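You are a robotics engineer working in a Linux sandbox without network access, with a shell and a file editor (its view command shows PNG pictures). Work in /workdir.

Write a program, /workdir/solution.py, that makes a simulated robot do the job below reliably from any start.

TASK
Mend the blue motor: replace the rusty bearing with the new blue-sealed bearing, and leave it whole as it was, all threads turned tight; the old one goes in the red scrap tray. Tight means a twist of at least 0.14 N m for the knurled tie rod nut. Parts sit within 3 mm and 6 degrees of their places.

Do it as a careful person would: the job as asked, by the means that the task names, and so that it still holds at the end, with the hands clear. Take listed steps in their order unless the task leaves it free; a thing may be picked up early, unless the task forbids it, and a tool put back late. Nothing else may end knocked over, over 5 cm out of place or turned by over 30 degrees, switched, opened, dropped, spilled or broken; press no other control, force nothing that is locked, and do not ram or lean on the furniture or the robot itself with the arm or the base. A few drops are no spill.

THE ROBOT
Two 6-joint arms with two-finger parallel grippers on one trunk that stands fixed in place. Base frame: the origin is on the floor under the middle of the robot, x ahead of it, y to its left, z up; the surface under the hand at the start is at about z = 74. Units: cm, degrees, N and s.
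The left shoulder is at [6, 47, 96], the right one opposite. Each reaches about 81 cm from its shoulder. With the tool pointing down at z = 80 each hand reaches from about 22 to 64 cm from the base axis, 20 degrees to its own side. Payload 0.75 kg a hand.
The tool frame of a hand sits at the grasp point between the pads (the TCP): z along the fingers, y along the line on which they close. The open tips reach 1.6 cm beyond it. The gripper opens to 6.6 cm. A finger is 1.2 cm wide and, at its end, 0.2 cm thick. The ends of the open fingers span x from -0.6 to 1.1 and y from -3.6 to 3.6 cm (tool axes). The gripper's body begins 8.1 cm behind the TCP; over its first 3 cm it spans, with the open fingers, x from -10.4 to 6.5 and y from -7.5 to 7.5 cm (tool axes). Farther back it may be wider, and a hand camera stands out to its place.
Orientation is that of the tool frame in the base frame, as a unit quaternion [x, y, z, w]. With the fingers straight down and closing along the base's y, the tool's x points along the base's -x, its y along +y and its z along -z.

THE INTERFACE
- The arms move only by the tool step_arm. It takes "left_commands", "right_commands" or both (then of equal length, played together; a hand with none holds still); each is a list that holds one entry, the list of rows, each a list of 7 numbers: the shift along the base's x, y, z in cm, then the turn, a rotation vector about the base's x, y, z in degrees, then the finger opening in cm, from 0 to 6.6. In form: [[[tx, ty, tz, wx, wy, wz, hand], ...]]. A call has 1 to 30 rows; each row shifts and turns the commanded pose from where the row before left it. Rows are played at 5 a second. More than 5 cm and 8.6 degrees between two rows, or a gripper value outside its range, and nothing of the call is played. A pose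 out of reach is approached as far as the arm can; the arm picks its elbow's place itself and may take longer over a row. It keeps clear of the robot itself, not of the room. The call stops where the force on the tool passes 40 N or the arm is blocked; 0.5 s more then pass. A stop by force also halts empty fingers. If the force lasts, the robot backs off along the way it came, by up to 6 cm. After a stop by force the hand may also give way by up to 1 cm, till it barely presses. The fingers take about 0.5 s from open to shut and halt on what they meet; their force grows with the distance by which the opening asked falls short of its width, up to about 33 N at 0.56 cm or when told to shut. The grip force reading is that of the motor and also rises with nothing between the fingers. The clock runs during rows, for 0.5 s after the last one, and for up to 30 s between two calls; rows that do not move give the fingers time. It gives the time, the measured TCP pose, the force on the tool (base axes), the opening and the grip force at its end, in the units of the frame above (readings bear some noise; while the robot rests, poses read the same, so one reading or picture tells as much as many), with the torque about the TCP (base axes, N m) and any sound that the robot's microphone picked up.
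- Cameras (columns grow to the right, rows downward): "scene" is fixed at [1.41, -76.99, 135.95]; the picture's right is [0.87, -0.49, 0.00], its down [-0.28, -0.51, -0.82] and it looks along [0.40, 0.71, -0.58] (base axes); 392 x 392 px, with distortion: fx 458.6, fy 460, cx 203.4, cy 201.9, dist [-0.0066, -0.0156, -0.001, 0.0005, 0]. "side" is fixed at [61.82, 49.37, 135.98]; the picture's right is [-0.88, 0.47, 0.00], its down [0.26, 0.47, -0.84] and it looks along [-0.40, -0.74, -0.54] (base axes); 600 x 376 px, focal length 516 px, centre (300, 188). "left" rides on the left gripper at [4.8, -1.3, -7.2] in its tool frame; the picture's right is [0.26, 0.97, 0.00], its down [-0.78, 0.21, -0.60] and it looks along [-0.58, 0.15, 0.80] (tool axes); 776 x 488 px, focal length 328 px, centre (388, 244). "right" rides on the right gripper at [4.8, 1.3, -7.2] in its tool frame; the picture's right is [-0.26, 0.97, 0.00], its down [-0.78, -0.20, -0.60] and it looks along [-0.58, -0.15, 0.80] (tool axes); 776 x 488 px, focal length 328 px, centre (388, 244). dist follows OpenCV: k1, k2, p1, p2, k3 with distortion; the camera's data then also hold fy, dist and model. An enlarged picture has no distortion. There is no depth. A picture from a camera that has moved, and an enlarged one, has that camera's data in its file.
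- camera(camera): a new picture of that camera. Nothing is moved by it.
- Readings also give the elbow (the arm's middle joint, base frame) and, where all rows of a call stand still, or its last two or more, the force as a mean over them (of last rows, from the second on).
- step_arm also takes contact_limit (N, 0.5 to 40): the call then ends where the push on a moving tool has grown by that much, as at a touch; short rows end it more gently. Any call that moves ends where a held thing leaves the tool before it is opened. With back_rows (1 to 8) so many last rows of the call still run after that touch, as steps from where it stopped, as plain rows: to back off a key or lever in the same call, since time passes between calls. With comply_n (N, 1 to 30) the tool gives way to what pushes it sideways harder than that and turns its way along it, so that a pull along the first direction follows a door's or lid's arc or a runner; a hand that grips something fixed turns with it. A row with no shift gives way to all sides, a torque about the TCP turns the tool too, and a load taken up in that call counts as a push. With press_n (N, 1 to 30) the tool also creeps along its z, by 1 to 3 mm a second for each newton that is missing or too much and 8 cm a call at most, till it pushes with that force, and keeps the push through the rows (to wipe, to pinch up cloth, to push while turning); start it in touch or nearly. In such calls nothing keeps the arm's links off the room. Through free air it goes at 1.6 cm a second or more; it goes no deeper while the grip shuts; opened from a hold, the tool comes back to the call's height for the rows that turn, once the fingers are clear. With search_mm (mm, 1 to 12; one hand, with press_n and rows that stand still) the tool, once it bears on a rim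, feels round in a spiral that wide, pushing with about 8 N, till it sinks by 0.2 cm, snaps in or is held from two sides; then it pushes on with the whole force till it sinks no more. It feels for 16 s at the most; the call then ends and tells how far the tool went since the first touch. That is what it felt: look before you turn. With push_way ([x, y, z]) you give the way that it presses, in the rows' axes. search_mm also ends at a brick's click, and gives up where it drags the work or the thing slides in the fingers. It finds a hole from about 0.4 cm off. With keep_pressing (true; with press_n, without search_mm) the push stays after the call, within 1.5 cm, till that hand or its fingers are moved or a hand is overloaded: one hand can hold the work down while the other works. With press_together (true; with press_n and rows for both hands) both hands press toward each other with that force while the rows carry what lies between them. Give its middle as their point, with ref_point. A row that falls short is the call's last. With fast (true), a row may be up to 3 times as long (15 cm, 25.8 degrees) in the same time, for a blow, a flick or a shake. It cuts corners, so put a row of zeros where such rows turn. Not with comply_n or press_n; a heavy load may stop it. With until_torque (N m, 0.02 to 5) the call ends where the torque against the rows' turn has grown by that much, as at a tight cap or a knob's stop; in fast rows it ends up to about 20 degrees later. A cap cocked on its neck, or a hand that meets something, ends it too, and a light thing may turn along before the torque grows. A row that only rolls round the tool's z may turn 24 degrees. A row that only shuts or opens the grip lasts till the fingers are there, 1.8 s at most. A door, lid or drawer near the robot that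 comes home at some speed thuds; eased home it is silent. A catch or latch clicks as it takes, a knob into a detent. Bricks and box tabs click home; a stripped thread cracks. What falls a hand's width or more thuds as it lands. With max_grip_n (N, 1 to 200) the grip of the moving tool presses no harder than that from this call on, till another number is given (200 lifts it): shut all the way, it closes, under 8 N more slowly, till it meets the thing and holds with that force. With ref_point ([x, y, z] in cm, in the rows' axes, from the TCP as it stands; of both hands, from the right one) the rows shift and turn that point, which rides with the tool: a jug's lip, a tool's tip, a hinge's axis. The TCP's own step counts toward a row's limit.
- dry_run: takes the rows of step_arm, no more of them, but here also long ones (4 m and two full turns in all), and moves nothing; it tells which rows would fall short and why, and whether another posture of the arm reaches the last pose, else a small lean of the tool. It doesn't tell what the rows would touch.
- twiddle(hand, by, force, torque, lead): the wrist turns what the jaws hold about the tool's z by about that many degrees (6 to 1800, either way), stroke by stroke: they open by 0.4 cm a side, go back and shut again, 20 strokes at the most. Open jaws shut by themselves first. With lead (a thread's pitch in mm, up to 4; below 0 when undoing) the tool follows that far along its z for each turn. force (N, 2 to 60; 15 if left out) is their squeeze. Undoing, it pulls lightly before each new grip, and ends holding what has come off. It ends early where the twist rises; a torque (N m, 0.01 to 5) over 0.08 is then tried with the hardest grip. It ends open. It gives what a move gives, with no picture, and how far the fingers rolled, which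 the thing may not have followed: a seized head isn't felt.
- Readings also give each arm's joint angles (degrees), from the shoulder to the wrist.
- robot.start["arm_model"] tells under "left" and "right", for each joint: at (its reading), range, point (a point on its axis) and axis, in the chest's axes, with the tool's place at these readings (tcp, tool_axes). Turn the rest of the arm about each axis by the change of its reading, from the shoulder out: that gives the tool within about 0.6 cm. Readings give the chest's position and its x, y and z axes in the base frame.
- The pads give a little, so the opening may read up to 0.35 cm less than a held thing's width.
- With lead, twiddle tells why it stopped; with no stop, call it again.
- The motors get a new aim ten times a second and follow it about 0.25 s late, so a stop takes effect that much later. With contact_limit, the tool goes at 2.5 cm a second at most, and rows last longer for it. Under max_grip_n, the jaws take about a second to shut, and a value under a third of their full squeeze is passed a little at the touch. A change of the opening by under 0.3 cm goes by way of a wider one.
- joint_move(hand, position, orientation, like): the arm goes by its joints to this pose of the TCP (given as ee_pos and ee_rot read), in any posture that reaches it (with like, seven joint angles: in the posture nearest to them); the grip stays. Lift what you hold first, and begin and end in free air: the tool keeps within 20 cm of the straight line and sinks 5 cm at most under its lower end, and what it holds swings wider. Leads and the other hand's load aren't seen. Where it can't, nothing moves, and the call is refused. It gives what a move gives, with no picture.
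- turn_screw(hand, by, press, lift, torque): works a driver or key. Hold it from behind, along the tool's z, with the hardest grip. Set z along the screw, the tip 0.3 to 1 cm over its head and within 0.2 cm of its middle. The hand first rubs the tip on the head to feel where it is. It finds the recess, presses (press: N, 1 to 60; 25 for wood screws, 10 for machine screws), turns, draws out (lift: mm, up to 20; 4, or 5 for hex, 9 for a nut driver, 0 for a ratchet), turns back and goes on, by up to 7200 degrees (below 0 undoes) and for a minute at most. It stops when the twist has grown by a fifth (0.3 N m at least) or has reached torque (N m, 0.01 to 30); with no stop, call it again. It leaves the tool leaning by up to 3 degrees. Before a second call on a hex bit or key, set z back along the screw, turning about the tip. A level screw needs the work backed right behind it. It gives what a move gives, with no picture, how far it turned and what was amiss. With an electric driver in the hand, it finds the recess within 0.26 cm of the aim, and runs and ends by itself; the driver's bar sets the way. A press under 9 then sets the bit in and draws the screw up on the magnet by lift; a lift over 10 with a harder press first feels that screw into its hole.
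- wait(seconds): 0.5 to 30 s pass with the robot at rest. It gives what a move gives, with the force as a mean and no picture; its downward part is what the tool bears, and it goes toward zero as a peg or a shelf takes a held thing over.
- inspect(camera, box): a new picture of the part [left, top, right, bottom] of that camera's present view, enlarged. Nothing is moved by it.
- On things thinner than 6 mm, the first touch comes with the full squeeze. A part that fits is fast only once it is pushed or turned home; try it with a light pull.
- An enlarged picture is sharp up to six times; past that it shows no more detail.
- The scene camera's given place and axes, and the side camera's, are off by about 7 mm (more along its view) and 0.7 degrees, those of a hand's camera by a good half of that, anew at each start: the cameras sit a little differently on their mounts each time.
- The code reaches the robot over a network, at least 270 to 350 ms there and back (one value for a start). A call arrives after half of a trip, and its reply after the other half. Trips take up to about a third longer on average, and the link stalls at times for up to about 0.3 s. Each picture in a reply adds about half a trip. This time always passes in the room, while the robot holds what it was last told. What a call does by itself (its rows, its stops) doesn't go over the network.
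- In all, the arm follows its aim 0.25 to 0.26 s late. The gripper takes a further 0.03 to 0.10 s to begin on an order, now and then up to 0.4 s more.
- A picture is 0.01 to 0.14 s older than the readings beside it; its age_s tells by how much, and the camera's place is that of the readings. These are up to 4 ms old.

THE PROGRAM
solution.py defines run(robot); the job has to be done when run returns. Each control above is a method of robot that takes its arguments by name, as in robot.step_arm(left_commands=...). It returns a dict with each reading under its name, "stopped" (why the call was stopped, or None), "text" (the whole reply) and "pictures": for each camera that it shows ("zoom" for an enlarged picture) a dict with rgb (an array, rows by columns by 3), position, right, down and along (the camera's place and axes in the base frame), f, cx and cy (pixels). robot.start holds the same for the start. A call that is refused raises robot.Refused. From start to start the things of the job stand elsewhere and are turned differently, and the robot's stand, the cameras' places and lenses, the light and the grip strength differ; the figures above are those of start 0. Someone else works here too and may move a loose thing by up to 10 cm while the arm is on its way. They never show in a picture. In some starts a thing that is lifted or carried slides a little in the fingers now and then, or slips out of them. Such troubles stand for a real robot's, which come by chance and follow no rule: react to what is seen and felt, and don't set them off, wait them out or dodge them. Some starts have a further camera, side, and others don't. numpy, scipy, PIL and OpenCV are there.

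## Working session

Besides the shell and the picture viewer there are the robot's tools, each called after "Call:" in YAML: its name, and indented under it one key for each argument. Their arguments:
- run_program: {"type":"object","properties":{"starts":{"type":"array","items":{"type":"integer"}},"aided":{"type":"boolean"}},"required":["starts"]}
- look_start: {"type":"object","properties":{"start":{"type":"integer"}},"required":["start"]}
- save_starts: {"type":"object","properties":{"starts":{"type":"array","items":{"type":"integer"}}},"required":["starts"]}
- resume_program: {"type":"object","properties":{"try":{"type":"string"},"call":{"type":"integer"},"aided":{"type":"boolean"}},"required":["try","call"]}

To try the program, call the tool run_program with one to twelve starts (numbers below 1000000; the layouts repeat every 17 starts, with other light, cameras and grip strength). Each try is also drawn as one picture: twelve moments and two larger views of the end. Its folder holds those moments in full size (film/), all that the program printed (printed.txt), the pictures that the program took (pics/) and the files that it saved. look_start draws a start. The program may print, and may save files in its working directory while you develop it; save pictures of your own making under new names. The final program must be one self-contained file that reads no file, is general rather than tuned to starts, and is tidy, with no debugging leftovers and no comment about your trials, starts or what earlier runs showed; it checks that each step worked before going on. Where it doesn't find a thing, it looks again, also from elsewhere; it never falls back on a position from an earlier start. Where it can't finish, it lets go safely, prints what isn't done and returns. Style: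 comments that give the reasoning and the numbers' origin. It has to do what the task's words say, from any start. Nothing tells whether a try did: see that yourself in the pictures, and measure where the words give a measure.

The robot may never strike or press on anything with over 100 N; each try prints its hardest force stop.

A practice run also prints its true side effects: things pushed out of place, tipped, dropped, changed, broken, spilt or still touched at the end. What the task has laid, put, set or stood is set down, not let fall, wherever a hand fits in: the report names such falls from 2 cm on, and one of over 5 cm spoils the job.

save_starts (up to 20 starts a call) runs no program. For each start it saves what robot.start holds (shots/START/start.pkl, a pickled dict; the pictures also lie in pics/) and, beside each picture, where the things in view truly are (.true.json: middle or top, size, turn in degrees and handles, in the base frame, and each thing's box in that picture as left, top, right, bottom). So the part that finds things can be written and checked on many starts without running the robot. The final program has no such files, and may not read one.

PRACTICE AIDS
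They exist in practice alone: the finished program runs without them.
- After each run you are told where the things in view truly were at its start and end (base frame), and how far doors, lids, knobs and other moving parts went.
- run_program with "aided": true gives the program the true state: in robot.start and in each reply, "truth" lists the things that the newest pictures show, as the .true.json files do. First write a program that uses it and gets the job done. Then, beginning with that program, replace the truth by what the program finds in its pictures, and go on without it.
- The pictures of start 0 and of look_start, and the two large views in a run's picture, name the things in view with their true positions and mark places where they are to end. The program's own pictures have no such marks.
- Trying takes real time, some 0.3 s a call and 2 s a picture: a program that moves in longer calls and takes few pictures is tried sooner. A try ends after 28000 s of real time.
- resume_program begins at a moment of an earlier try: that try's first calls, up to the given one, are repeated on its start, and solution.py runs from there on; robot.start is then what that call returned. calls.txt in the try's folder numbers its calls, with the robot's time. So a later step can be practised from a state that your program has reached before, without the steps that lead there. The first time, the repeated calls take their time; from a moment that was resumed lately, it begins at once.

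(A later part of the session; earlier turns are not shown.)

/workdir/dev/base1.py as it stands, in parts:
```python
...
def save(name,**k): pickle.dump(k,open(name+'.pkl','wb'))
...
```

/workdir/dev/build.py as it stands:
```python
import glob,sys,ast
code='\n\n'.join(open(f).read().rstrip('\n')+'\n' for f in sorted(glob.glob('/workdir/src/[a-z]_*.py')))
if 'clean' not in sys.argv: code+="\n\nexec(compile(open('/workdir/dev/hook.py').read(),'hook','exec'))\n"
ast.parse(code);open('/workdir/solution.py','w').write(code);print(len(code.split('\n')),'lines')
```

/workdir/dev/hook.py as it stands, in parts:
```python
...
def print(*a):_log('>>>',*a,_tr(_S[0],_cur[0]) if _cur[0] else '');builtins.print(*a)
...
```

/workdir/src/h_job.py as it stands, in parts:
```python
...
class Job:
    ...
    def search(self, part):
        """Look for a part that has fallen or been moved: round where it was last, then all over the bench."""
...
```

```bash
cd /workdir && grep -n "rusty" runs/042_start206/log.txt | tail -4 | cut -c1-200; echo; grep -n "fan" runs/042_start204/log.txt | cut -c1-210 | head -50; python3 - <<'E'
import re,glob,numpy as np
for d in sorted(glob.glob('runs/042_start*/spy.txt')):
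    out=[]
    for l in open(d):
        m=re.search(r'^(\d+) (\w) t\S+ n(\d+) \[(.*?)\] (\S+) .*Tz(\S+) w(\S+) g(\S+)(?:.* T\[(.*?)\] y(\S+))?',l)
        if not m:continue
        dz=float(m[4].split(',')[-1]);w=float(m[7])
        if m[3]=='1' and 1.7<w<2.4 and dz<-10: out.append((int(m[1]),dz,float(m[6]),float(m[8]),float(m[10]) if m[10] else np.nan))
    G=[];prev=-99
    for o in out:
        if o[0]-prev>12:G.append([])
        G[-1].append(o);prev=o[0]
    for g in G:
        k=next((i for i,o in enumerate(g) if o[1]>-16),None)
        if k:print(d[14:17],'g%.0f'%g[-1][3],' '.join('%s%.2f@%.0f'%('|' if i and g[k-2+i][0]-g[k-3+i][0]>1 else '',o[2],o[4]) for i,o in enumerate(g[max(0,k-2):])))
E
grep -h -o "motor \[[^]]*\] y[-0-9.]*" runs/042_start*/log.txt | awk '{print $NF}' | uniq | tr '\n' ' '
```

```text
60:  [192 t441] approach rusty bearing -> True roll 41 lean 0.2 stretch 51.8 miss [0.04 0.11 0.05]
62:    [203 t462] sink rusty bearing -> 0.27  F[-2. -5.  8.] T[33.5, -16.0, 74.9] y170.0 t1
63:    [205 t465] release rusty bearing -> None  motor [37.12 15.   73.87] y-0.7 t0.0 q1.00 F[ 2.  1. -4.] T[33.5, -16.0, 74.9] y170.0 t0
64:  [206 t465] examine rusty bearing -> True [ 33.47 -15.75  74.41] y-12.0 t0.0 q0.88 slant[ 0.95 -0.05] T[33.5, -16.0, 74.9] y170.0 t0 pic30 fits[0.88]

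14:[39 t78] remove [fan]
15:    [42 t84] examine fan -> True [36.86  0.02 87.13] y2.7 t0.0 q0.85 slant[ 1.22 -1.  ] T[37.0, 0.0, 88.3] y-90.0 t0 pic11 fits[0.85]
16:  [42 t84] approach fan -> False 
17:    [44 t86] examine fan -> True [36.87 -0.   87.13] y2.6 t0.0 q0.78 slant[ 1.21 -1.03] T[37.0, 0.0, 88.3] y-90.0 t0 pic12 fits[0.78]
18:    [46 t88] examine fan -> True [36.84 -0.03 87.11] y2.8 t0.0 q0.82 slant[ 1.16 -0.99] T[37.0, 0.0, 88.3] y-90.0 t0 pic13 fits[0.82]
19:  [47 t91] approach fan -> True roll -1 lean 4.0 stretch 56.8 miss [0.03 0.04 0.1 ]
23:>>> Trying to remove the fan: the left arm was stopped: stopped in row 10 (left hand): the held thing left the tool; the commanded pose is now the measured one T[33.5, 20.1, 75.4] y164.0 t177
25:[54 t105] remove [fan]
26:  [54 t105] search [fan]
27:      [57 t107] examine_fallen fan -> True [33.29 20.08 77.3 ] y-22.5 t179.3 q1.00 slant[ 1.4  -0.82] T[33.6, 20.1, 75.3] y167.0 t180 pic15 fits[0.57, 0.23, 0.56, 0.24, 0.57, 0.23, 0.56, 0.26, 0.55, 0.23, 0.
28:    [57 t107] examine fan -> True [33.29 20.08 77.3 ] y-22.5 t179.3 q1.00 slant[ 1.4  -0.82] T[33.6, 20.1, 75.3] y167.0 t180 pic15 fits[0.57, 0.23, 0.56, 0.24, 0.57, 0.23, 0.56, 0.26, 0.55, 0.23, 0.57, 0.24,
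29:  [57 t107] upend [fan]
30:        [61 t117] examine_fallen fan -> True [34.22 20.36 76.81] y-22.5 t178.0 q0.84 slant[ 1.57 -0.24] T[33.6, 20.1, 75.3] y167.0 t180 pic16 fits[0.38, 0.21, 0.38, 0.2, 0.38, 0.21, 0.38, 0.22, 0.38, 0.19, 0
31:      [61 t117] examine fan -> True [34.22 20.36 76.81] y-22.5 t178.0 q0.84 slant[ 1.57 -0.24] T[33.6, 20.1, 75.3] y167.0 t180 pic16 fits[0.38, 0.21, 0.38, 0.2, 0.38, 0.21, 0.38, 0.22, 0.38, 0.19, 0.38, 0.2,
32:        [63 t120] examine_fallen fan -> True [34.14 20.23 76.86] y-22.5 t178.1 q0.82 slant[ 1.55 -0.38] T[33.6, 20.1, 75.3] y167.0 t180 pic17 fits[0.12, 0.06, 0.28, 0.24, 0.3, 0.22, 0.07, 0.04, 0.09, 0.1, 0.
33:      [63 t120] examine fan -> True [34.14 20.23 76.86] y-22.5 t178.1 q0.82 slant[ 1.55 -0.38] T[33.6, 20.1, 75.3] y167.0 t180 pic17 fits[0.12, 0.06, 0.28, 0.24, 0.3, 0.22, 0.07, 0.04, 0.09, 0.1, 0.09, 0.06,
34:    [64 t124] approach fan -> True roll -53 lean 49.4 stretch 37.9 miss [-0.14  0.02 -0.02]
36:      [78 t154] sink fan -> -0.98  F[-3.  1.  6.] T[32.3, 17.5, 77.0] y-27.0 t21
37:      [80 t157] release fan -> None  motor [36.85 -0.   74.24] y20.0 t0.0 q1.00 F[ 2. -1. -6.] T[32.2, 17.9, 75.3] y-26.0 t0
38:      [81 t157] examine_fallen fan -> False  slant[ 1.51 -0.5 ] T[32.2, 17.9, 75.3] y-26.0 t0 pic18 fits[0.05, 0.17, 0.2, 0.33, 0.2, 0.22, 0.17, 0.18, 0.28, 0.22, 0.22, 0.31, 0.22, 0.23, 0.18, 0.28, 0.31, 0.
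39:    [81 t157] examine fan -> False  slant[ 1.51 -0.5 ] T[32.2, 17.9, 75.3] y-26.0 t0 pic18 fits[0.05, 0.17, 0.2, 0.33, 0.2, 0.22, 0.17, 0.18, 0.28, 0.22, 0.22, 0.31, 0.22, 0.23, 0.18, 0.28, 0.31, 0.24, 0.25,
40:    [81 t157] search [fan]
41:        [87 t171] examine_fallen fan -> True [32.1  17.82 74.33] y157.1 t0.2 q0.97 slant[ 1.41 -0.79] T[32.2, 17.9, 75.3] y-26.0 t0 pic20 fits[0.95, 0.97, 0.95, 0.97, 0.95, 0.97, 0.97, 0.97, 0.7, 0.44, 0.97,
42:      [87 t171] examine fan -> True [32.1  17.82 74.33] y157.1 t0.2 q0.97 slant[ 1.41 -0.79] T[32.2, 17.9, 75.3] y-26.0 t0 pic20 fits[0.95, 0.97, 0.95, 0.97, 0.95, 0.97, 0.97, 0.97, 0.7, 0.44, 0.97, 0.97, 0.
177:[517 t1092] fit [fan]
178:      [521 t1099] examine_fallen fan -> True [32.07 17.68 74.18] y157.6 t0.6 q0.98 slant[ 1.05 -0.6 ] T[32.2, 17.9, 75.3] y-26.0 t0 pic75 fits[0.94, 0.98, 0.94, 0.98, 0.94, 0.98, 0.94, 0.98, 0.94, 0.98, 0.9
179:    [521 t1099] examine fan -> True [32.07 17.68 74.18] y157.6 t0.6 q0.98 slant[ 1.05 -0.6 ] T[32.2, 17.9, 75.3] y-26.0 t0 pic75 fits[0.94, 0.98, 0.94, 0.98, 0.94, 0.98, 0.94, 0.98, 0.94, 0.98, 0.94, 0.98, 
180:    [523 t1102] examine fan -> True [32.05 17.74 74.16] y157.7 t0.0 q0.87 slant[ 1.36 -0.21] T[32.2, 17.9, 75.3] y-26.0 t0 pic76 fits[0.87]
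181:  [524 t1105] approach fan -> True roll 92 lean 4.1 stretch 38.8 miss [ 0.06  0.1  -0.05]
183:    [531 t1120] measure_hold fan -> [36.94 -0.01 90.5 ] y3.2 t0.3 q0.73 inhand[ 0.56 -0.    3.17] turn[ 0.16 -0.09 -0.21] T[37.0, 0.0, 91.6] y-180.0 t1 pic77
185:    [541 t1135] sink fan -> -0.03  F[-0.  2.  7.] T[37.0, 0.0, 88.3] y-180.0 t0
186:    [542 t1135] measure_hold fan -> [36.9  -0.03 87.08] y3.0 t0.2 q0.81 inhand[ 0.56 -0.03  3.16] turn[ 0.41  0.33 -0.11] T[37.0, 0.0, 88.3] y-180.0 t0 pic78
187:  [544 t1140] release fan -> None  motor [36.85 -0.   74.24] y2.9 t0.0 q1.00 F[ 1. -2. -4.] T[37.0, 0.0, 88.3] y-180.0 t0
188:  [545 t1140] examine fan -> True [36.92 -0.01 87.07] y3.0 t0.0 q0.78 slant[ 1.01 -0.88] T[37.0, 0.0, 88.3] y-180.0 t0 pic79 fits[0.78]
203 g33 0.05@-46 0.24@-65 |0.11@-65 0.26@-74
203 g33 0.11@7 0.19@-17 |0.25@-23
204 g25 0.01@52 0.14@29 |0.20@16 0.17@10 0.22@10
204 g25 0.03@-108 0.14@-131 |0.18@-136 0.30@-145
205 g33 0.04@-47 0.14@-56 |0.21@-62 0.30@-71
205 g33 0.08@-17 0.26@-38 |0.30@-47
206 g33 0.09@-28 0.25@-52 |0.41@-62
206 g32 0.11@-51 0.31@-63 |0.09@-63 0.34@-68
207 g31 0.03@-15 0.15@-36 |0.10@-40 0.22@-44 0.30@-53
207 g31 0.06@-20 0.17@-30 |0.23@-36
208 g24 0.12@-173 0.14@171 |0.05@171 0.23@170
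208 g24 0.05@6 0.16@-16 |0.22@-22 0.31@-31
209 g33 0.11@-31 0.18@-53 |0.27@-63
209 g33 0.06@-25 0.19@-47 |0.28@-56
210 g30 0.09@-11 0.23@-33 |0.27@-38
210 g30 0.12@-52 0.32@-66 |0.14@-66 0.32@-67
211 g33 0.00@-23 0.16@-46 |0.07@-52 0.23@-58
211 g33 0.06@104 0.17@91 |0.27@85
212 g33 0.12@-43 0.22@-52 |0.14@-58 0.16@-58 0.26@-65
212 g33 0.11@-29 0.27@-50 |0.16@-53 0.17@-53 0.28@-57
213 g33 0.04@-7 0.17@-28 |0.26@-31
213 g32 0.12@-71 0.32@-91 |0.11@-91 0.32@-94
214 g22 0.06@-50 0.14@-70 |0.13@-71 0.30@-82
214 g23 0.03@-16 0.13@-35 |0.12@-36 0.24@-45
y-8.0 y-3.3 y20.0 y2.9 y16.0 y-0.5 y12.0 y-0.7 y-4.0 y1.0 y4.0 y-3.8 y20.0 y0.0 y16.0 y1.5 y4.0 y2.1 y12.0 y1.7 y-4.0 y-1.6 y4.0 y-1.2 
```

View /workdir/runs/042_start206/film.png

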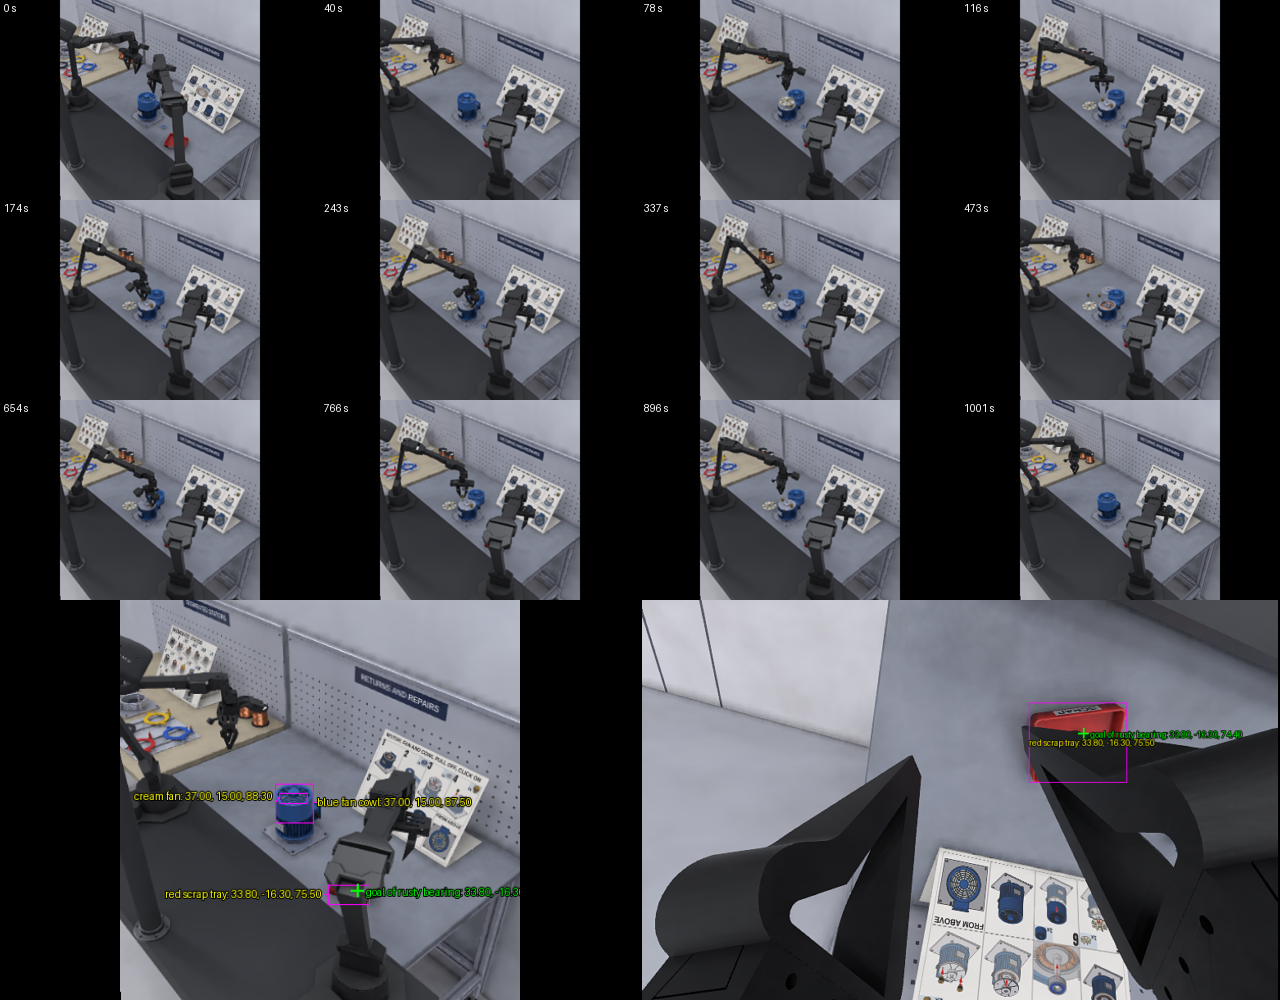

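```bash
cd /workdir && python3 dev/build.py clean && cmp solution.py solution_042_clean.py.bak && cp -r src src_042 && tail -12 solution.py
```

```text
1866 lines
                print(f"Trying to withdraw the {hand.side} hand: {trouble}")


def run(robot):
    """Mend the motor, leave the hands clear, and say what is not done."""
    job = Job(robot)
    try:
        job.work()
    except Exception as trouble:   # whatever went wrong, the hands are still to let go safely
        print(f"Giving up: {trouble}")
    job.withdraw()
    print(f"Not done: {', '.join(job.to_do)}." if job.to_do else "The motor is mended.")
```

Call:
run_program:
  starts: [215,216,217,218,219,220,221,222,223,224,225,226]
  aided: false

```text
start 215: the program ran to its end; ended at 912 s after 456 calls; force stops 0; side effects: none; picture: runs/043_start215/film.png
truly, at the start (base frame, cm): blue-sealed bearing middle [25.2, 0.1, 74.5], turned -40.0 degrees; end shield middle [42.0, 10.0, 85.0], turned -90.0 degrees; knurled tie rod nut middle [42.0, 5.5, 85.6], turned -90.0 degrees; cream fan middle [42.0, 10.0, 88.3], turned -90.0 degrees; blue fan cowl middle [42.0, 10.0, 87.5], turned -90.0 degrees; scrap top [34.5, -13.2, 74.4], turned 58.0 degrees; red scrap tray middle [34.5, -13.2, 75.5], turned 58.0 degrees
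truly, at the end (base frame, cm): blue-sealed bearing middle [42.0, 10.0, 84.9], turned 81.0 degrees; end shield middle [42.0, 10.0, 85.0], turned -90.0 degrees; knurled tie rod nut middle [42.0, 14.5, 85.6], turned -68.0 degrees; knurled tie rod nut middle [42.0, 5.5, 85.6], turned -39.0 degrees; cream fan middle [42.0, 10.0, 88.3], turned -90.0 degrees; blue fan cowl middle [42.0, 10.0, 87.5], turned -90.0 degrees; rusty bearing middle [34.3, -12.2, 74.9], turned -105.0 degrees; scrap top [34.5, -13.2, 74.4], turned 58.0 degrees; red scrap tray middle [34.5, -13.2, 75.5], turned 58.0 degrees; leaflet middle [64.2, -24.6, 87.3], turned -108.0 degrees
The motor is mended.

start 216: the program ran to its end; ended at 996 s after 494 calls; force stops 0; side effects: none; picture: runs/043_start216/film.png
truly, at the start (base frame, cm): blue-sealed bearing middle [57.5, 11.8, 74.5], turned 58.0 degrees; knurled tie rod nut middle [42.0, 9.5, 85.6], turned -90.0 degrees; cream fan middle [42.0, 5.0, 88.3], turned -90.0 degrees; blue fan cowl middle [42.0, 5.0, 87.5], turned -90.0 degrees; scrap top [32.0, -25.2, 74.4], turned -99.0 degrees; red scrap tray middle [32.0, -25.2, 75.5], turned -99.0 degrees
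truly, at the end (base frame, cm): blue-sealed bearing middle [42.0, 5.0, 84.9], turned 89.0 degrees; end shield middle [42.0, 5.0, 85.0], turned -90.0 degrees; knurled tie rod nut middle [42.0, 9.5, 85.6], turned 24.0 degrees; knurled tie rod nut middle [42.0, 0.5, 85.6], turned 19.0 degrees; cream fan middle [42.0, 5.0, 88.3], turned -90.0 degrees; blue fan cowl middle [42.0, 5.0, 87.5], turned -90.0 degrees; rusty bearing middle [31.4, -24.8, 74.9], turned -159.0 degrees; scrap top [32.2, -25.1, 74.4], turned -99.0 degrees; red scrap tray middle [32.2, -25.1, 75.5], turned -99.0 degrees
The motor is mended.

start 217: the program ran to its end; ended at 1147 s after 559 calls; force stops 0; side effects: none; picture: runs/043_start217/film.png
truly, at the start (base frame, cm): blue-sealed bearing middle [46.0, 2.0, 74.5], turned -57.0 degrees; end shield middle [42.0, 15.0, 85.0], turned -90.0 degrees; knurled tie rod nut middle [42.0, 10.5, 85.6], turned -90.0 degrees; cream fan middle [42.0, 15.0, 88.3], turned -90.0 degrees; blue fan cowl middle [42.0, 15.0, 87.5], turned -90.0 degrees; scrap top [36.8, -9.5, 74.4], turned 22.0 degrees; red scrap tray middle [36.8, -9.5, 75.5], turned 22.0 degrees; leaflet middle [62.1, -20.3, 87.3], turned -83.0 degrees
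truly, at the end (base frame, cm): blue-sealed bearing middle [42.0, 15.0, 84.9], turned 121.0 degrees; end shield middle [42.1, 15.0, 85.0], turned -90.0 degrees; knurled tie rod nut middle [42.0, 19.5, 85.6], turned -50.0 degrees; cream fan middle [42.0, 15.0, 88.3], turned -90.0 degrees; blue fan cowl middle [42.0, 15.0, 87.5], turned -90.0 degrees; rusty bearing middle [37.0, -9.1, 74.9], turned -123.0 degrees; scrap top [36.8, -9.5, 74.4], turned 22.0 degrees; red scrap tray middle [36.8, -9.5, 75.5], turned 22.0 degrees; leaflet middle [62.1, -20.3, 87.3], turned -83.0 degrees
Trying to fit the new bearing: the right arm was stopped: stopped in row 8 (right hand): the held thing left the tool; the commanded pose is now the measured one
Trying to fit the cowl: the left arm was stopped: stopped in row 10 (left hand): the held thing left the tool; the commanded pose is now the measured one
The motor is mended.

start 218: the program ran to its end; ended at 1053 s after 496 calls; force stops 0; side effects: none; picture: runs/043_start218/film.png
truly, at the start (base frame, cm): blue-sealed bearing middle [24.0, 21.0, 74.5], turned -1.0 degrees; end shield middle [37.0, 15.0, 85.0], turned -90.0 degrees; knurled tie rod nut middle [37.0, 10.5, 85.6], turned -90.0 degrees; cream fan middle [37.0, 15.0, 88.3], turned -90.0 degrees; blue fan cowl middle [37.0, 15.0, 87.5], turned -90.0 degrees; scrap top [33.1, -8.4, 74.4], turned 162.0 degrees; red scrap tray middle [33.1, -8.4, 75.5], turned 162.0 degrees; leaflet middle [64.2, -11.3, 87.3], turned -75.0 degrees
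truly, at the end (base frame, cm): blue-sealed bearing middle [37.0, 15.0, 84.9], turned 137.0 degrees; end shield middle [37.0, 15.0, 85.0], turned -90.0 degrees; knurled tie rod nut middle [37.0, 19.5, 85.6], turned -72.0 degrees; cream fan middle [37.0, 15.0, 88.3], turned -90.0 degrees; blue fan cowl middle [37.0, 15.0, 87.5], turned -90.0 degrees; rusty bearing middle [33.3, -9.0, 74.9], turned -132.0 degrees; scrap top [33.1, -8.4, 74.4], turned 162.0 degrees; red scrap tray middle [33.1, -8.4, 75.5], turned 162.0 degrees
Trying to remove the cowl: the left arm was stopped: stopped in row 9 (left hand): the held thing left the tool; the commanded pose is now the measured one
Trying to fit the end shield: the left arm was stopped: stopped in row 9 (left hand): the held thing left the tool; the commanded pose is now the measured one
The motor is mended.

start 219: the program ran to its end; ended at 992 s after 482 calls; force stops 0; side effects: none; picture: runs/043_start219/film.png
truly, at the start (base frame, cm): blue-sealed bearing middle [27.5, -11.4, 74.5], turned 151.0 degrees; end shield middle [37.0, 5.0, 85.0], turned -90.0 degrees; knurled tie rod nut middle [37.0, 0.5, 85.6], turned -90.0 degrees; cream fan middle [37.0, 5.0, 88.3], turned -90.0 degrees; blue fan cowl middle [37.0, 5.0, 87.5], turned -90.0 degrees; scrap top [38.7, -13.5, 74.4], turned 82.0 degrees; red scrap tray middle [38.7, -13.5, 75.5], turned 82.0 degrees
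truly, at the end (base frame, cm): blue-sealed bearing middle [37.0, 5.0, 84.9], turned 63.0 degrees; end shield middle [37.0, 5.0, 85.0], turned -90.0 degrees; knurled tie rod nut middle [37.0, 9.5, 85.6], turned -40.0 degrees; knurled tie rod nut middle [37.0, 0.5, 85.6], turned -58.0 degrees; cream fan middle [37.0, 5.0, 88.3], turned -90.0 degrees; blue fan cowl middle [37.0, 5.0, 87.5], turned -90.0 degrees; rusty bearing middle [38.6, -13.8, 74.9], turned -142.0 degrees; scrap top [38.7, -13.5, 74.4], turned 82.0 degrees; red scrap tray middle [38.7, -13.5, 75.5], turned 82.0 degrees; leaflet middle [64.3, -27.1, 87.3], turned -73.0 degrees
The motor is mended.

start 220: the program ran to its end; ended at 1015 s after 503 calls; force stops 0; side effects: none; picture: runs/043_start220/film.png
truly, at the start (base frame, cm): blue-sealed bearing middle [41.0, -4.0, 74.5], turned 106.0 degrees; cream fan middle [47.0, 10.0, 88.3], turned -90.0 degrees; blue fan cowl middle [47.0, 10.0, 87.5], turned -90.0 degrees; scrap top [41.3, -16.7, 74.4], turned 167.0 degrees; red scrap tray middle [41.3, -16.7, 75.5], turned 167.0 degrees
truly, at the end (base frame, cm): end shield middle [47.1, 10.0, 85.0], turned -90.0 degrees; knurled tie rod nut middle [47.0, 14.5, 85.6], turned -48.0 degrees; knurled tie rod nut middle [47.0, 5.5, 85.6], turned -83.0 degrees; cream fan middle [47.0, 10.0, 88.3], turned -90.0 degrees; blue fan cowl middle [47.0, 10.0, 87.5], turned -90.0 degrees; red scrap tray middle [41.3, -16.7, 75.5], turned 167.0 degrees
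Trying to remove the cowl: the cowl has left the fingers
Trying to remove the cowl: the left arm was stopped: stopped in row 1 (left hand): the held thing left the tool; the commanded pose is now the measured one
Trying to remove the end shield: the left arm was stopped: stopped in row 10 (left hand): the held thing left the tool; the commanded pose is now the measured one
The motor is mended.

start 221: the program ran to its end; ended at 993 s after 496 calls; force stops 0; side effects: none; picture: runs/043_start221/film.png
truly, at the start (base frame, cm): blue-sealed bearing middle [46.6, -11.9, 74.5], turned -38.0 degrees; end shield middle [37.0, 0.0, 85.0], turned -90.0 degrees; cream fan middle [37.0, 0.0, 88.3], turned -90.0 degrees; blue fan cowl middle [37.0, 0.0, 87.5], turned -90.0 degrees; scrap top [32.5, -24.1, 74.4], turned 73.0 degrees; red scrap tray middle [32.5, -24.1, 75.5], turned 73.0 degrees; leaflet middle [64.3, -22.3, 87.3], turned -95.0 degrees
truly, at the end (base frame, cm): blue-sealed bearing middle [37.0, 0.0, 84.9], turned -5.0 degrees; end shield middle [37.0, -0.1, 85.0], turned -90.0 degrees; knurled tie rod nut middle [37.0, 4.5, 85.6], turned -57.0 degrees; knurled tie rod nut middle [37.0, -4.5, 85.6], turned -64.0 degrees; cream fan middle [37.0, 0.0, 88.3], turned -90.0 degrees; blue fan cowl middle [37.0, 0.0, 87.5], turned -90.0 degrees; rusty bearing middle [32.6, -23.4, 74.9], turned 176.0 degrees; scrap top [32.6, -24.0, 74.4], turned 73.0 degrees; red scrap tray middle [32.6, -24.0, 75.5], turned 73.0 degrees; leaflet middle [64.3, -22.3, 87.3], turned -95.0 degrees
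The motor is mended.

start 222: the program ran to its end; ended at 1141 s after 572 calls; force stops 0; side effects: none; picture: runs/043_start222/film.png
truly, at the start (base frame, cm): blue-sealed bearing middle [41.8, -0.6, 74.5], turned 129.0 degrees; end shield middle [42.0, 15.0, 85.0], turned -90.0 degrees; knurled tie rod nut middle [42.0, 10.5, 85.6], turned -90.0 degrees; cream fan middle [42.0, 15.0, 88.3], turned -90.0 degrees; blue fan cowl middle [42.0, 15.0, 87.5], turned -90.0 degrees; scrap top [35.5, -13.6, 74.4], turned -121.0 degrees; red scrap tray middle [35.5, -13.6, 75.5], turned -121.0 degrees
truly, at the end (base frame, cm): blue-sealed bearing middle [42.0, 15.0, 84.9], turned 144.0 degrees; end shield middle [42.0, 15.0, 85.0], turned -90.0 degrees; knurled tie rod nut middle [42.0, 19.5, 85.6], turned -51.0 degrees; knurled tie rod nut middle [42.0, 10.5, 85.6], turned -68.0 degrees; cream fan middle [42.0, 15.0, 88.3], turned -135.0 degrees; blue fan cowl middle [42.0, 15.0, 87.5], turned -90.0 degrees; rusty bearing middle [35.3, -13.4, 74.9], turned 94.0 degrees; scrap top [35.5, -13.6, 74.4], turned -121.0 degrees; red scrap tray middle [35.5, -13.6, 75.5], turned -121.0 degrees
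Trying to remove the fan: the left arm was stopped: stopped in row 9 (left hand): the held thing left the tool; the commanded pose is now the measured one
The motor is mended.

start 223: the program ran to its end; ended at 1021 s after 509 calls; force stops 0; side effects: none; picture: runs/043_start223/film.png
truly, at the start (base frame, cm): blue-sealed bearing middle [38.3, 0.1, 74.5], turned 3.0 degrees; end shield middle [37.0, 15.0, 85.0], turned -90.0 degrees; knurled tie rod nut middle [37.0, 19.5, 85.6], turned -90.0 degrees; knurled tie rod nut middle [37.0, 10.5, 85.6], turned -90.0 degrees; cream fan middle [37.0, 15.0, 88.3], turned -90.0 degrees; blue fan cowl middle [37.0, 15.0, 87.5], turned -90.0 degrees; scrap top [33.8, -16.3, 74.4], turned -65.0 degrees; red scrap tray middle [33.8, -16.3, 75.5], turned -65.0 degrees
truly, at the end (base frame, cm): blue-sealed bearing middle [37.0, 15.0, 84.9], turned 1.0 degrees; end shield middle [37.1, 15.0, 85.0], turned -90.0 degrees; knurled tie rod nut middle [37.0, 19.5, 85.6], turned -57.0 degrees; knurled tie rod nut middle [37.0, 10.5, 85.6], turned -47.0 degrees; cream fan middle [37.0, 15.0, 88.3], turned -90.0 degrees; blue fan cowl middle [37.0, 15.0, 87.5], turned -90.0 degrees; rusty bearing middle [33.5, -15.6, 74.9], turned 168.0 degrees; scrap top [33.8, -16.3, 74.4], turned -65.0 degrees; red scrap tray middle [33.8, -16.3, 75.5], turned -65.0 degrees
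Trying to remove the cowl: the left arm was stopped: stopped in row 12 (left hand): the held thing left the tool; the commanded pose is now the measured one
Trying to fit the cowl: the cowl has left the fingers
Trying to fit the cowl: the left arm was stopped: stopped in row 1 (left hand): the held thing left the tool; the commanded pose is now the measured one
The motor is mended.

start 224: the program ran to its end; ended at 1046 s after 505 calls; force stops 0; side effects: none; picture: runs/043_start224/film.png
truly, at the start (base frame, cm): blue-sealed bearing middle [28.6, -4.4, 74.5], turned -165.0 degrees; knurled tie rod nut middle [42.0, 4.5, 85.6], turned -90.0 degrees; cream fan middle [42.0, 0.0, 88.3], turned -90.0 degrees; blue fan cowl middle [42.0, 0.0, 87.5], turned -90.0 degrees; scrap top [32.2, -21.1, 74.4], turned -104.0 degrees; red scrap tray middle [32.2, -21.1, 75.5], turned -104.0 degrees
truly, at the end (base frame, cm): blue-sealed bearing middle [42.0, 0.0, 84.9], turned 179.0 degrees; end shield middle [42.0, -0.1, 85.0], turned -90.0 degrees; knurled tie rod nut middle [42.0, -4.5, 85.6], turned -54.0 degrees; cream fan middle [42.0, 0.0, 88.3], turned -90.0 degrees; blue fan cowl middle [42.0, 0.0, 87.5], turned -90.0 degrees; rusty bearing middle [31.5, -20.5, 74.9], turned -136.0 degrees; scrap top [32.2, -21.1, 74.4], turned -104.0 degrees; red scrap tray middle [32.2, -21.1, 75.5], turned -104.0 degrees
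The motor is mended.

start 225: the program ran to its end; ended at 1077 s after 529 calls; force stops 0; side effects: none; picture: runs/043_start225/film.png
truly, at the start (base frame, cm): blue-sealed bearing middle [36.7, -2.2, 74.5], turned -157.0 degrees; cream fan middle [47.0, 10.0, 88.3], turned -90.0 degrees; blue fan cowl middle [47.0, 10.0, 87.5], turned -90.0 degrees; scrap top [50.3, -20.9, 74.4], turned -116.0 degrees; red scrap tray middle [50.3, -20.9, 75.5], turned -116.0 degrees
truly, at the end (base frame, cm): blue-sealed bearing middle [47.0, 10.0, 84.9], turned -147.0 degrees; end shield middle [47.0, 9.9, 85.0], turned -90.0 degrees; knurled tie rod nut middle [47.0, 14.5, 85.6], turned -34.0 degrees; knurled tie rod nut middle [47.0, 5.5, 85.6], turned -80.0 degrees; cream fan middle [47.0, 10.0, 88.3], turned -90.0 degrees; blue fan cowl middle [47.0, 10.0, 87.5], turned -90.0 degrees; rusty bearing middle [49.8, -21.0, 74.9], turned 174.0 degrees; scrap top [50.3, -20.9, 74.4], turned -116.0 degrees; red scrap tray middle [50.3, -20.9, 75.5], turned -116.0 degrees
The motor is mended.

start 226: the program ran to its end; ended at 960 s after 472 calls; force stops 0; side effects: none; picture: runs/043_start226/film.png
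truly, at the start (base frame, cm): blue-sealed bearing middle [30.8, -3.1, 74.5], turned 103.0 degrees; end shield middle [37.0, 10.0, 85.0], turned -90.0 degrees; knurled tie rod nut middle [37.0, 14.5, 85.6], turned -90.0 degrees; knurled tie rod nut middle [37.0, 5.5, 85.6], turned -90.0 degrees; cream fan middle [37.0, 10.0, 88.3], turned -90.0 degrees; blue fan cowl middle [37.0, 10.0, 87.5], turned -90.0 degrees; scrap top [33.7, -24.8, 74.4], turned -69.0 degrees; red scrap tray middle [33.7, -24.8, 75.5], turned -69.0 degrees; leaflet middle [65.5, -3.4, 87.3], turned -80.0 degrees
truly, at the end (base frame, cm): blue-sealed bearing middle [37.0, 10.0, 84.9], turned 134.0 degrees; end shield middle [37.0, 10.0, 85.0], turned -90.0 degrees; knurled tie rod nut middle [37.0, 14.5, 85.6], turned -50.0 degrees; knurled tie rod nut middle [37.0, 5.5, 85.6], turned -68.0 degrees; cream fan middle [37.0, 10.0, 88.3], turned -90.0 degrees; blue fan cowl middle [37.0, 10.0, 87.5], turned -90.0 degrees; rusty bearing middle [32.9, -25.1, 74.9], turned 77.0 degrees; scrap top [33.7, -24.8, 74.4], turned -69.0 degrees; red scrap tray middle [33.7, -24.8, 75.5], turned -69.0 degrees
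The motor is mended.
```

```bash
cd /workdir; cmp solution.py solution_042_clean.py.bak; ls runs/043_start220 runs/043_start220/pics | head -120 | tr '\n' ' '; grep -n -i "inspect\|camera" runs/043_start220/calls.txt | cut -c1-110 | sed -n 28,62p
```

```text
runs/043_start220: calls.txt film film.png pics printed.txt solution.py  runs/043_start220/pics: 000_left.json 000_left.png 000_right.json 000_right.png 000_scene.json 000_scene.png 000_side.json 000_side.png 003_scene.json 003_scene.png 004_side.json 004_side.png 006_zoom.json 006_zoom.png 009_left.json 009_left.png 012_left.json 012_left.png 016_left.json 016_left.png 021_zoom.json 021_zoom.png 022_right.json 022_right.png 026_zoom.json 026_zoom.png 029_zoom.json 029_zoom.png 043_left.json 043_left.png 044_zoom.json 044_zoom.png 047_zoom.json 047_zoom.png 049_zoom.json 049_zoom.png 054_zoom.json 054_zoom.png 072_zoom.json 072_zoom.png 076_zoom.json 076_zoom.png 078_zoom.json 078_zoom.png 081_zoom.json 081_zoom.png 130_zoom.json 130_zoom.png 134_zoom.json 134_zoom.png 136_zoom.json 136_zoom.png 184_zoom.json 184_zoom.png 187_zoom.json 187_zoom.png 189_zoom.json 189_zoom.png 202_left.json 202_left.png 203_zoom.json 203_zoom.png 205_zoom.json 205_zoom.png 206_zoom.json 206_zoom.png 208_zoom.json 208_zoom.png 228_zoom.json 228_zoom.png 230_zoom.json 230_zoom.png 238_right.json 238_right.png 248_zoom.json 248_zoom.png 250_right.json 250_right.png 255_zoom.json 255_zoom.png 257_zoom.json 257_zoom.png 265_zoom.json 265_zoom.png 266_zoom.json 266_zoom.png 285_zoom.json 285_zoom.png 288_zoom.json 288_zoom.png 293_left.json 293_left.png 297_zoom.json 297_zoom.png 304_zoom.json 304_zoom.png 324_zoom.json 324_zoom.png 327_zoom.json 327_zoom.png 332_zoom.json 332_zoom.png 335_zoom.json 335_zoom.png 342_zoom.json 342_zoom.png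 357_zoom.json 357_zoom.png 412_zoom.json 412_zoom.png 417_zoom.json 169:169 390.3 s inspect
170:170 390.8 s inspect
172:172 393.1 s inspect
190:190 432.8 s inspect
192:192 435.0 s inspect
199:199 447.7 s camera
209:209 462.9 s inspect
211:211 465.8 s camera
215:215 477.3 s inspect
217:217 479.6 s inspect
225:225 494.5 s inspect
226:226 494.9 s inspect
244:244 519.6 s inspect
247:247 523.7 s inspect
251:251 533.0 s camera
255:255 540.5 s inspect
262:262 555.5 s inspect
281:281 583.6 s inspect
284:284 587.7 s inspect
288:288 596.4 s inspect
291:291 600.1 s inspect
298:298 616.0 s inspect
312:312 634.7 s inspect
364:364 751.1 s inspect
369:369 760.8 s inspect
372:372 764.5 s inspect
379:379 780.4 s inspect
393:393 799.2 s inspect
436:436 900.7 s inspect
441:441 910.3 s inspect
443:443 912.8 s inspect
450:450 927.1 s inspect
460:460 941.6 s inspect
463:463 945.6 s inspect
467:467 952.2 s camera
```

View /workdir/runs/043_start220/film.png

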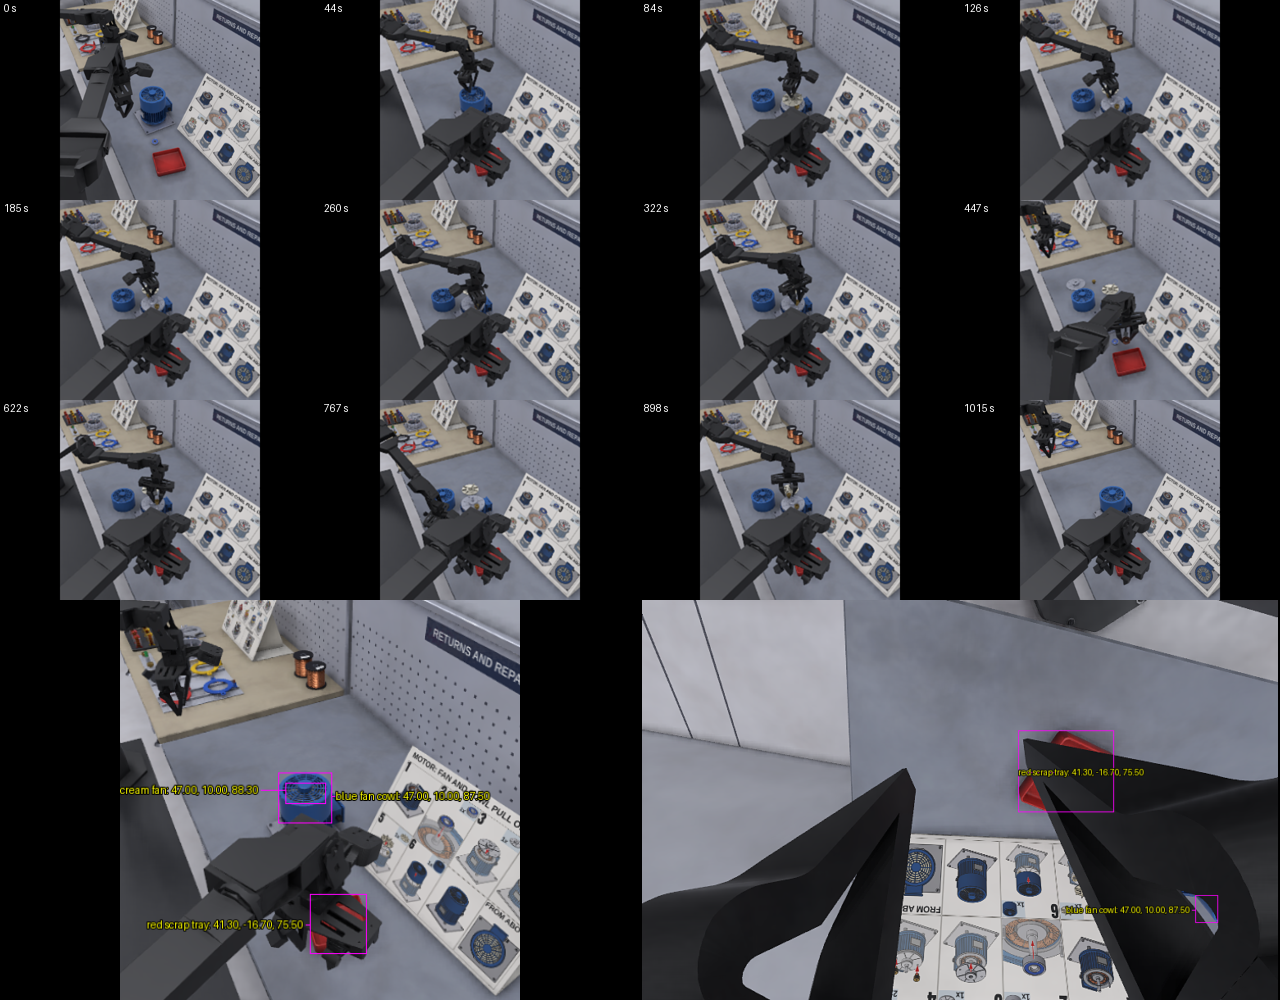

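```bash
cd /workdir && python3 - <<'E'
from PIL import Image
import glob
fs=['runs/043_start220/pics/248_zoom.png','runs/043_start220/pics/250_right.png','runs/043_start220/pics/288_zoom.png','runs/043_start220/pics/327_zoom.png']
z=sorted(glob.glob('runs/043_start222/pics/*_zoom.png'));print([f[-12:] for f in z])
fs+= [z[4],z[-5]]
W=Image.new('RGB',(520*3,327*2))
for i,f in enumerate(fs):W.paste(Image.open(f).convert('RGB').resize((520,327)),(520*(i%3),327*(i//3)))
W.save('pics/o.png')
E
```

```text
['006_zoom.png', '021_zoom.png', '026_zoom.png', '029_zoom.png', '046_zoom.png', '050_zoom.png', '052_zoom.png', '066_zoom.png', '067_zoom.png', '073_zoom.png', '079_zoom.png', '080_zoom.png', '096_zoom.png', '097_zoom.png', '101_zoom.png', '104_zoom.png', '110_zoom.png', '115_zoom.png', '137_zoom.png', '143_zoom.png', '146_zoom.png', '149_zoom.png', '196_zoom.png', '200_zoom.png', '202_zoom.png', '248_zoom.png', '251_zoom.png', '254_zoom.png', '269_zoom.png', '274_zoom.png', '275_zoom.png', '277_zoom.png', '295_zoom.png', '301_zoom.png', '321_zoom.png', '327_zoom.png', '329_zoom.png', '337_zoom.png', '338_zoom.png', '358_zoom.png', '361_zoom.png', '365_zoom.png', '367_zoom.png', '375_zoom.png', '396_zoom.png', '399_zoom.png', '404_zoom.png', '406_zoom.png', '416_zoom.png', '430_zoom.png', '491_zoom.png', '495_zoom.png', '498_zoom.png', '505_zoom.png', '518_zoom.png', '560_zoom.png', '568_zoom.png', '576_zoom.png', '587_zoom.png', '590_zoom.png', '595_zoom.png', '597_zoom.png', '604_zoom.png', '623_zoom.png', '626_zoom.png']
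```

View /workdir/pics/o.png

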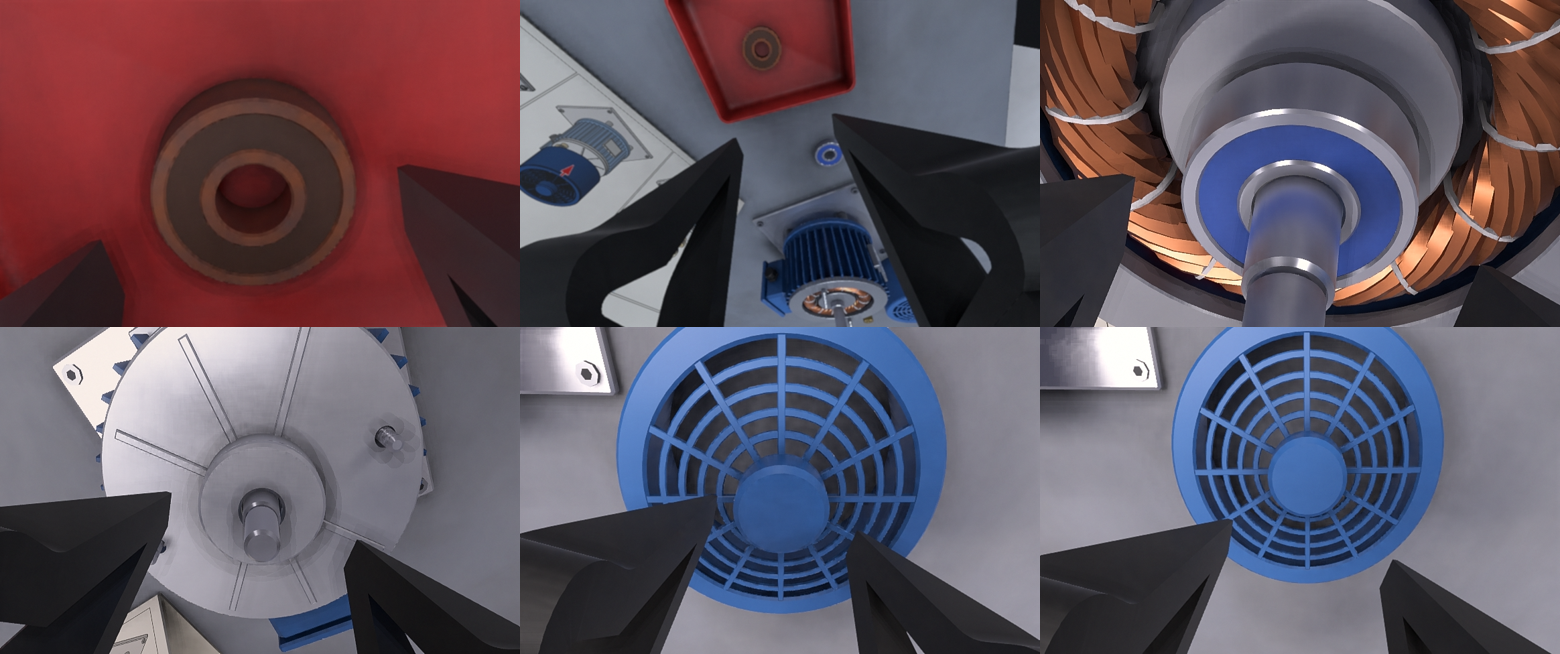

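```bash
cd /workdir && python3 - <<'E'
from PIL import Image
fs=['runs/043_start222/pics/%s_zoom.png'%n for n in('050','052','587','590')]
W=Image.new('RGB',(700*2,440*2))
for i,f in enumerate(fs):W.paste(Image.open(f).convert('RGB').resize((700,440)),(700*(i%2),440*(i//2)))
W.save('pics/o.png')
E
```

```text
(no output)
```

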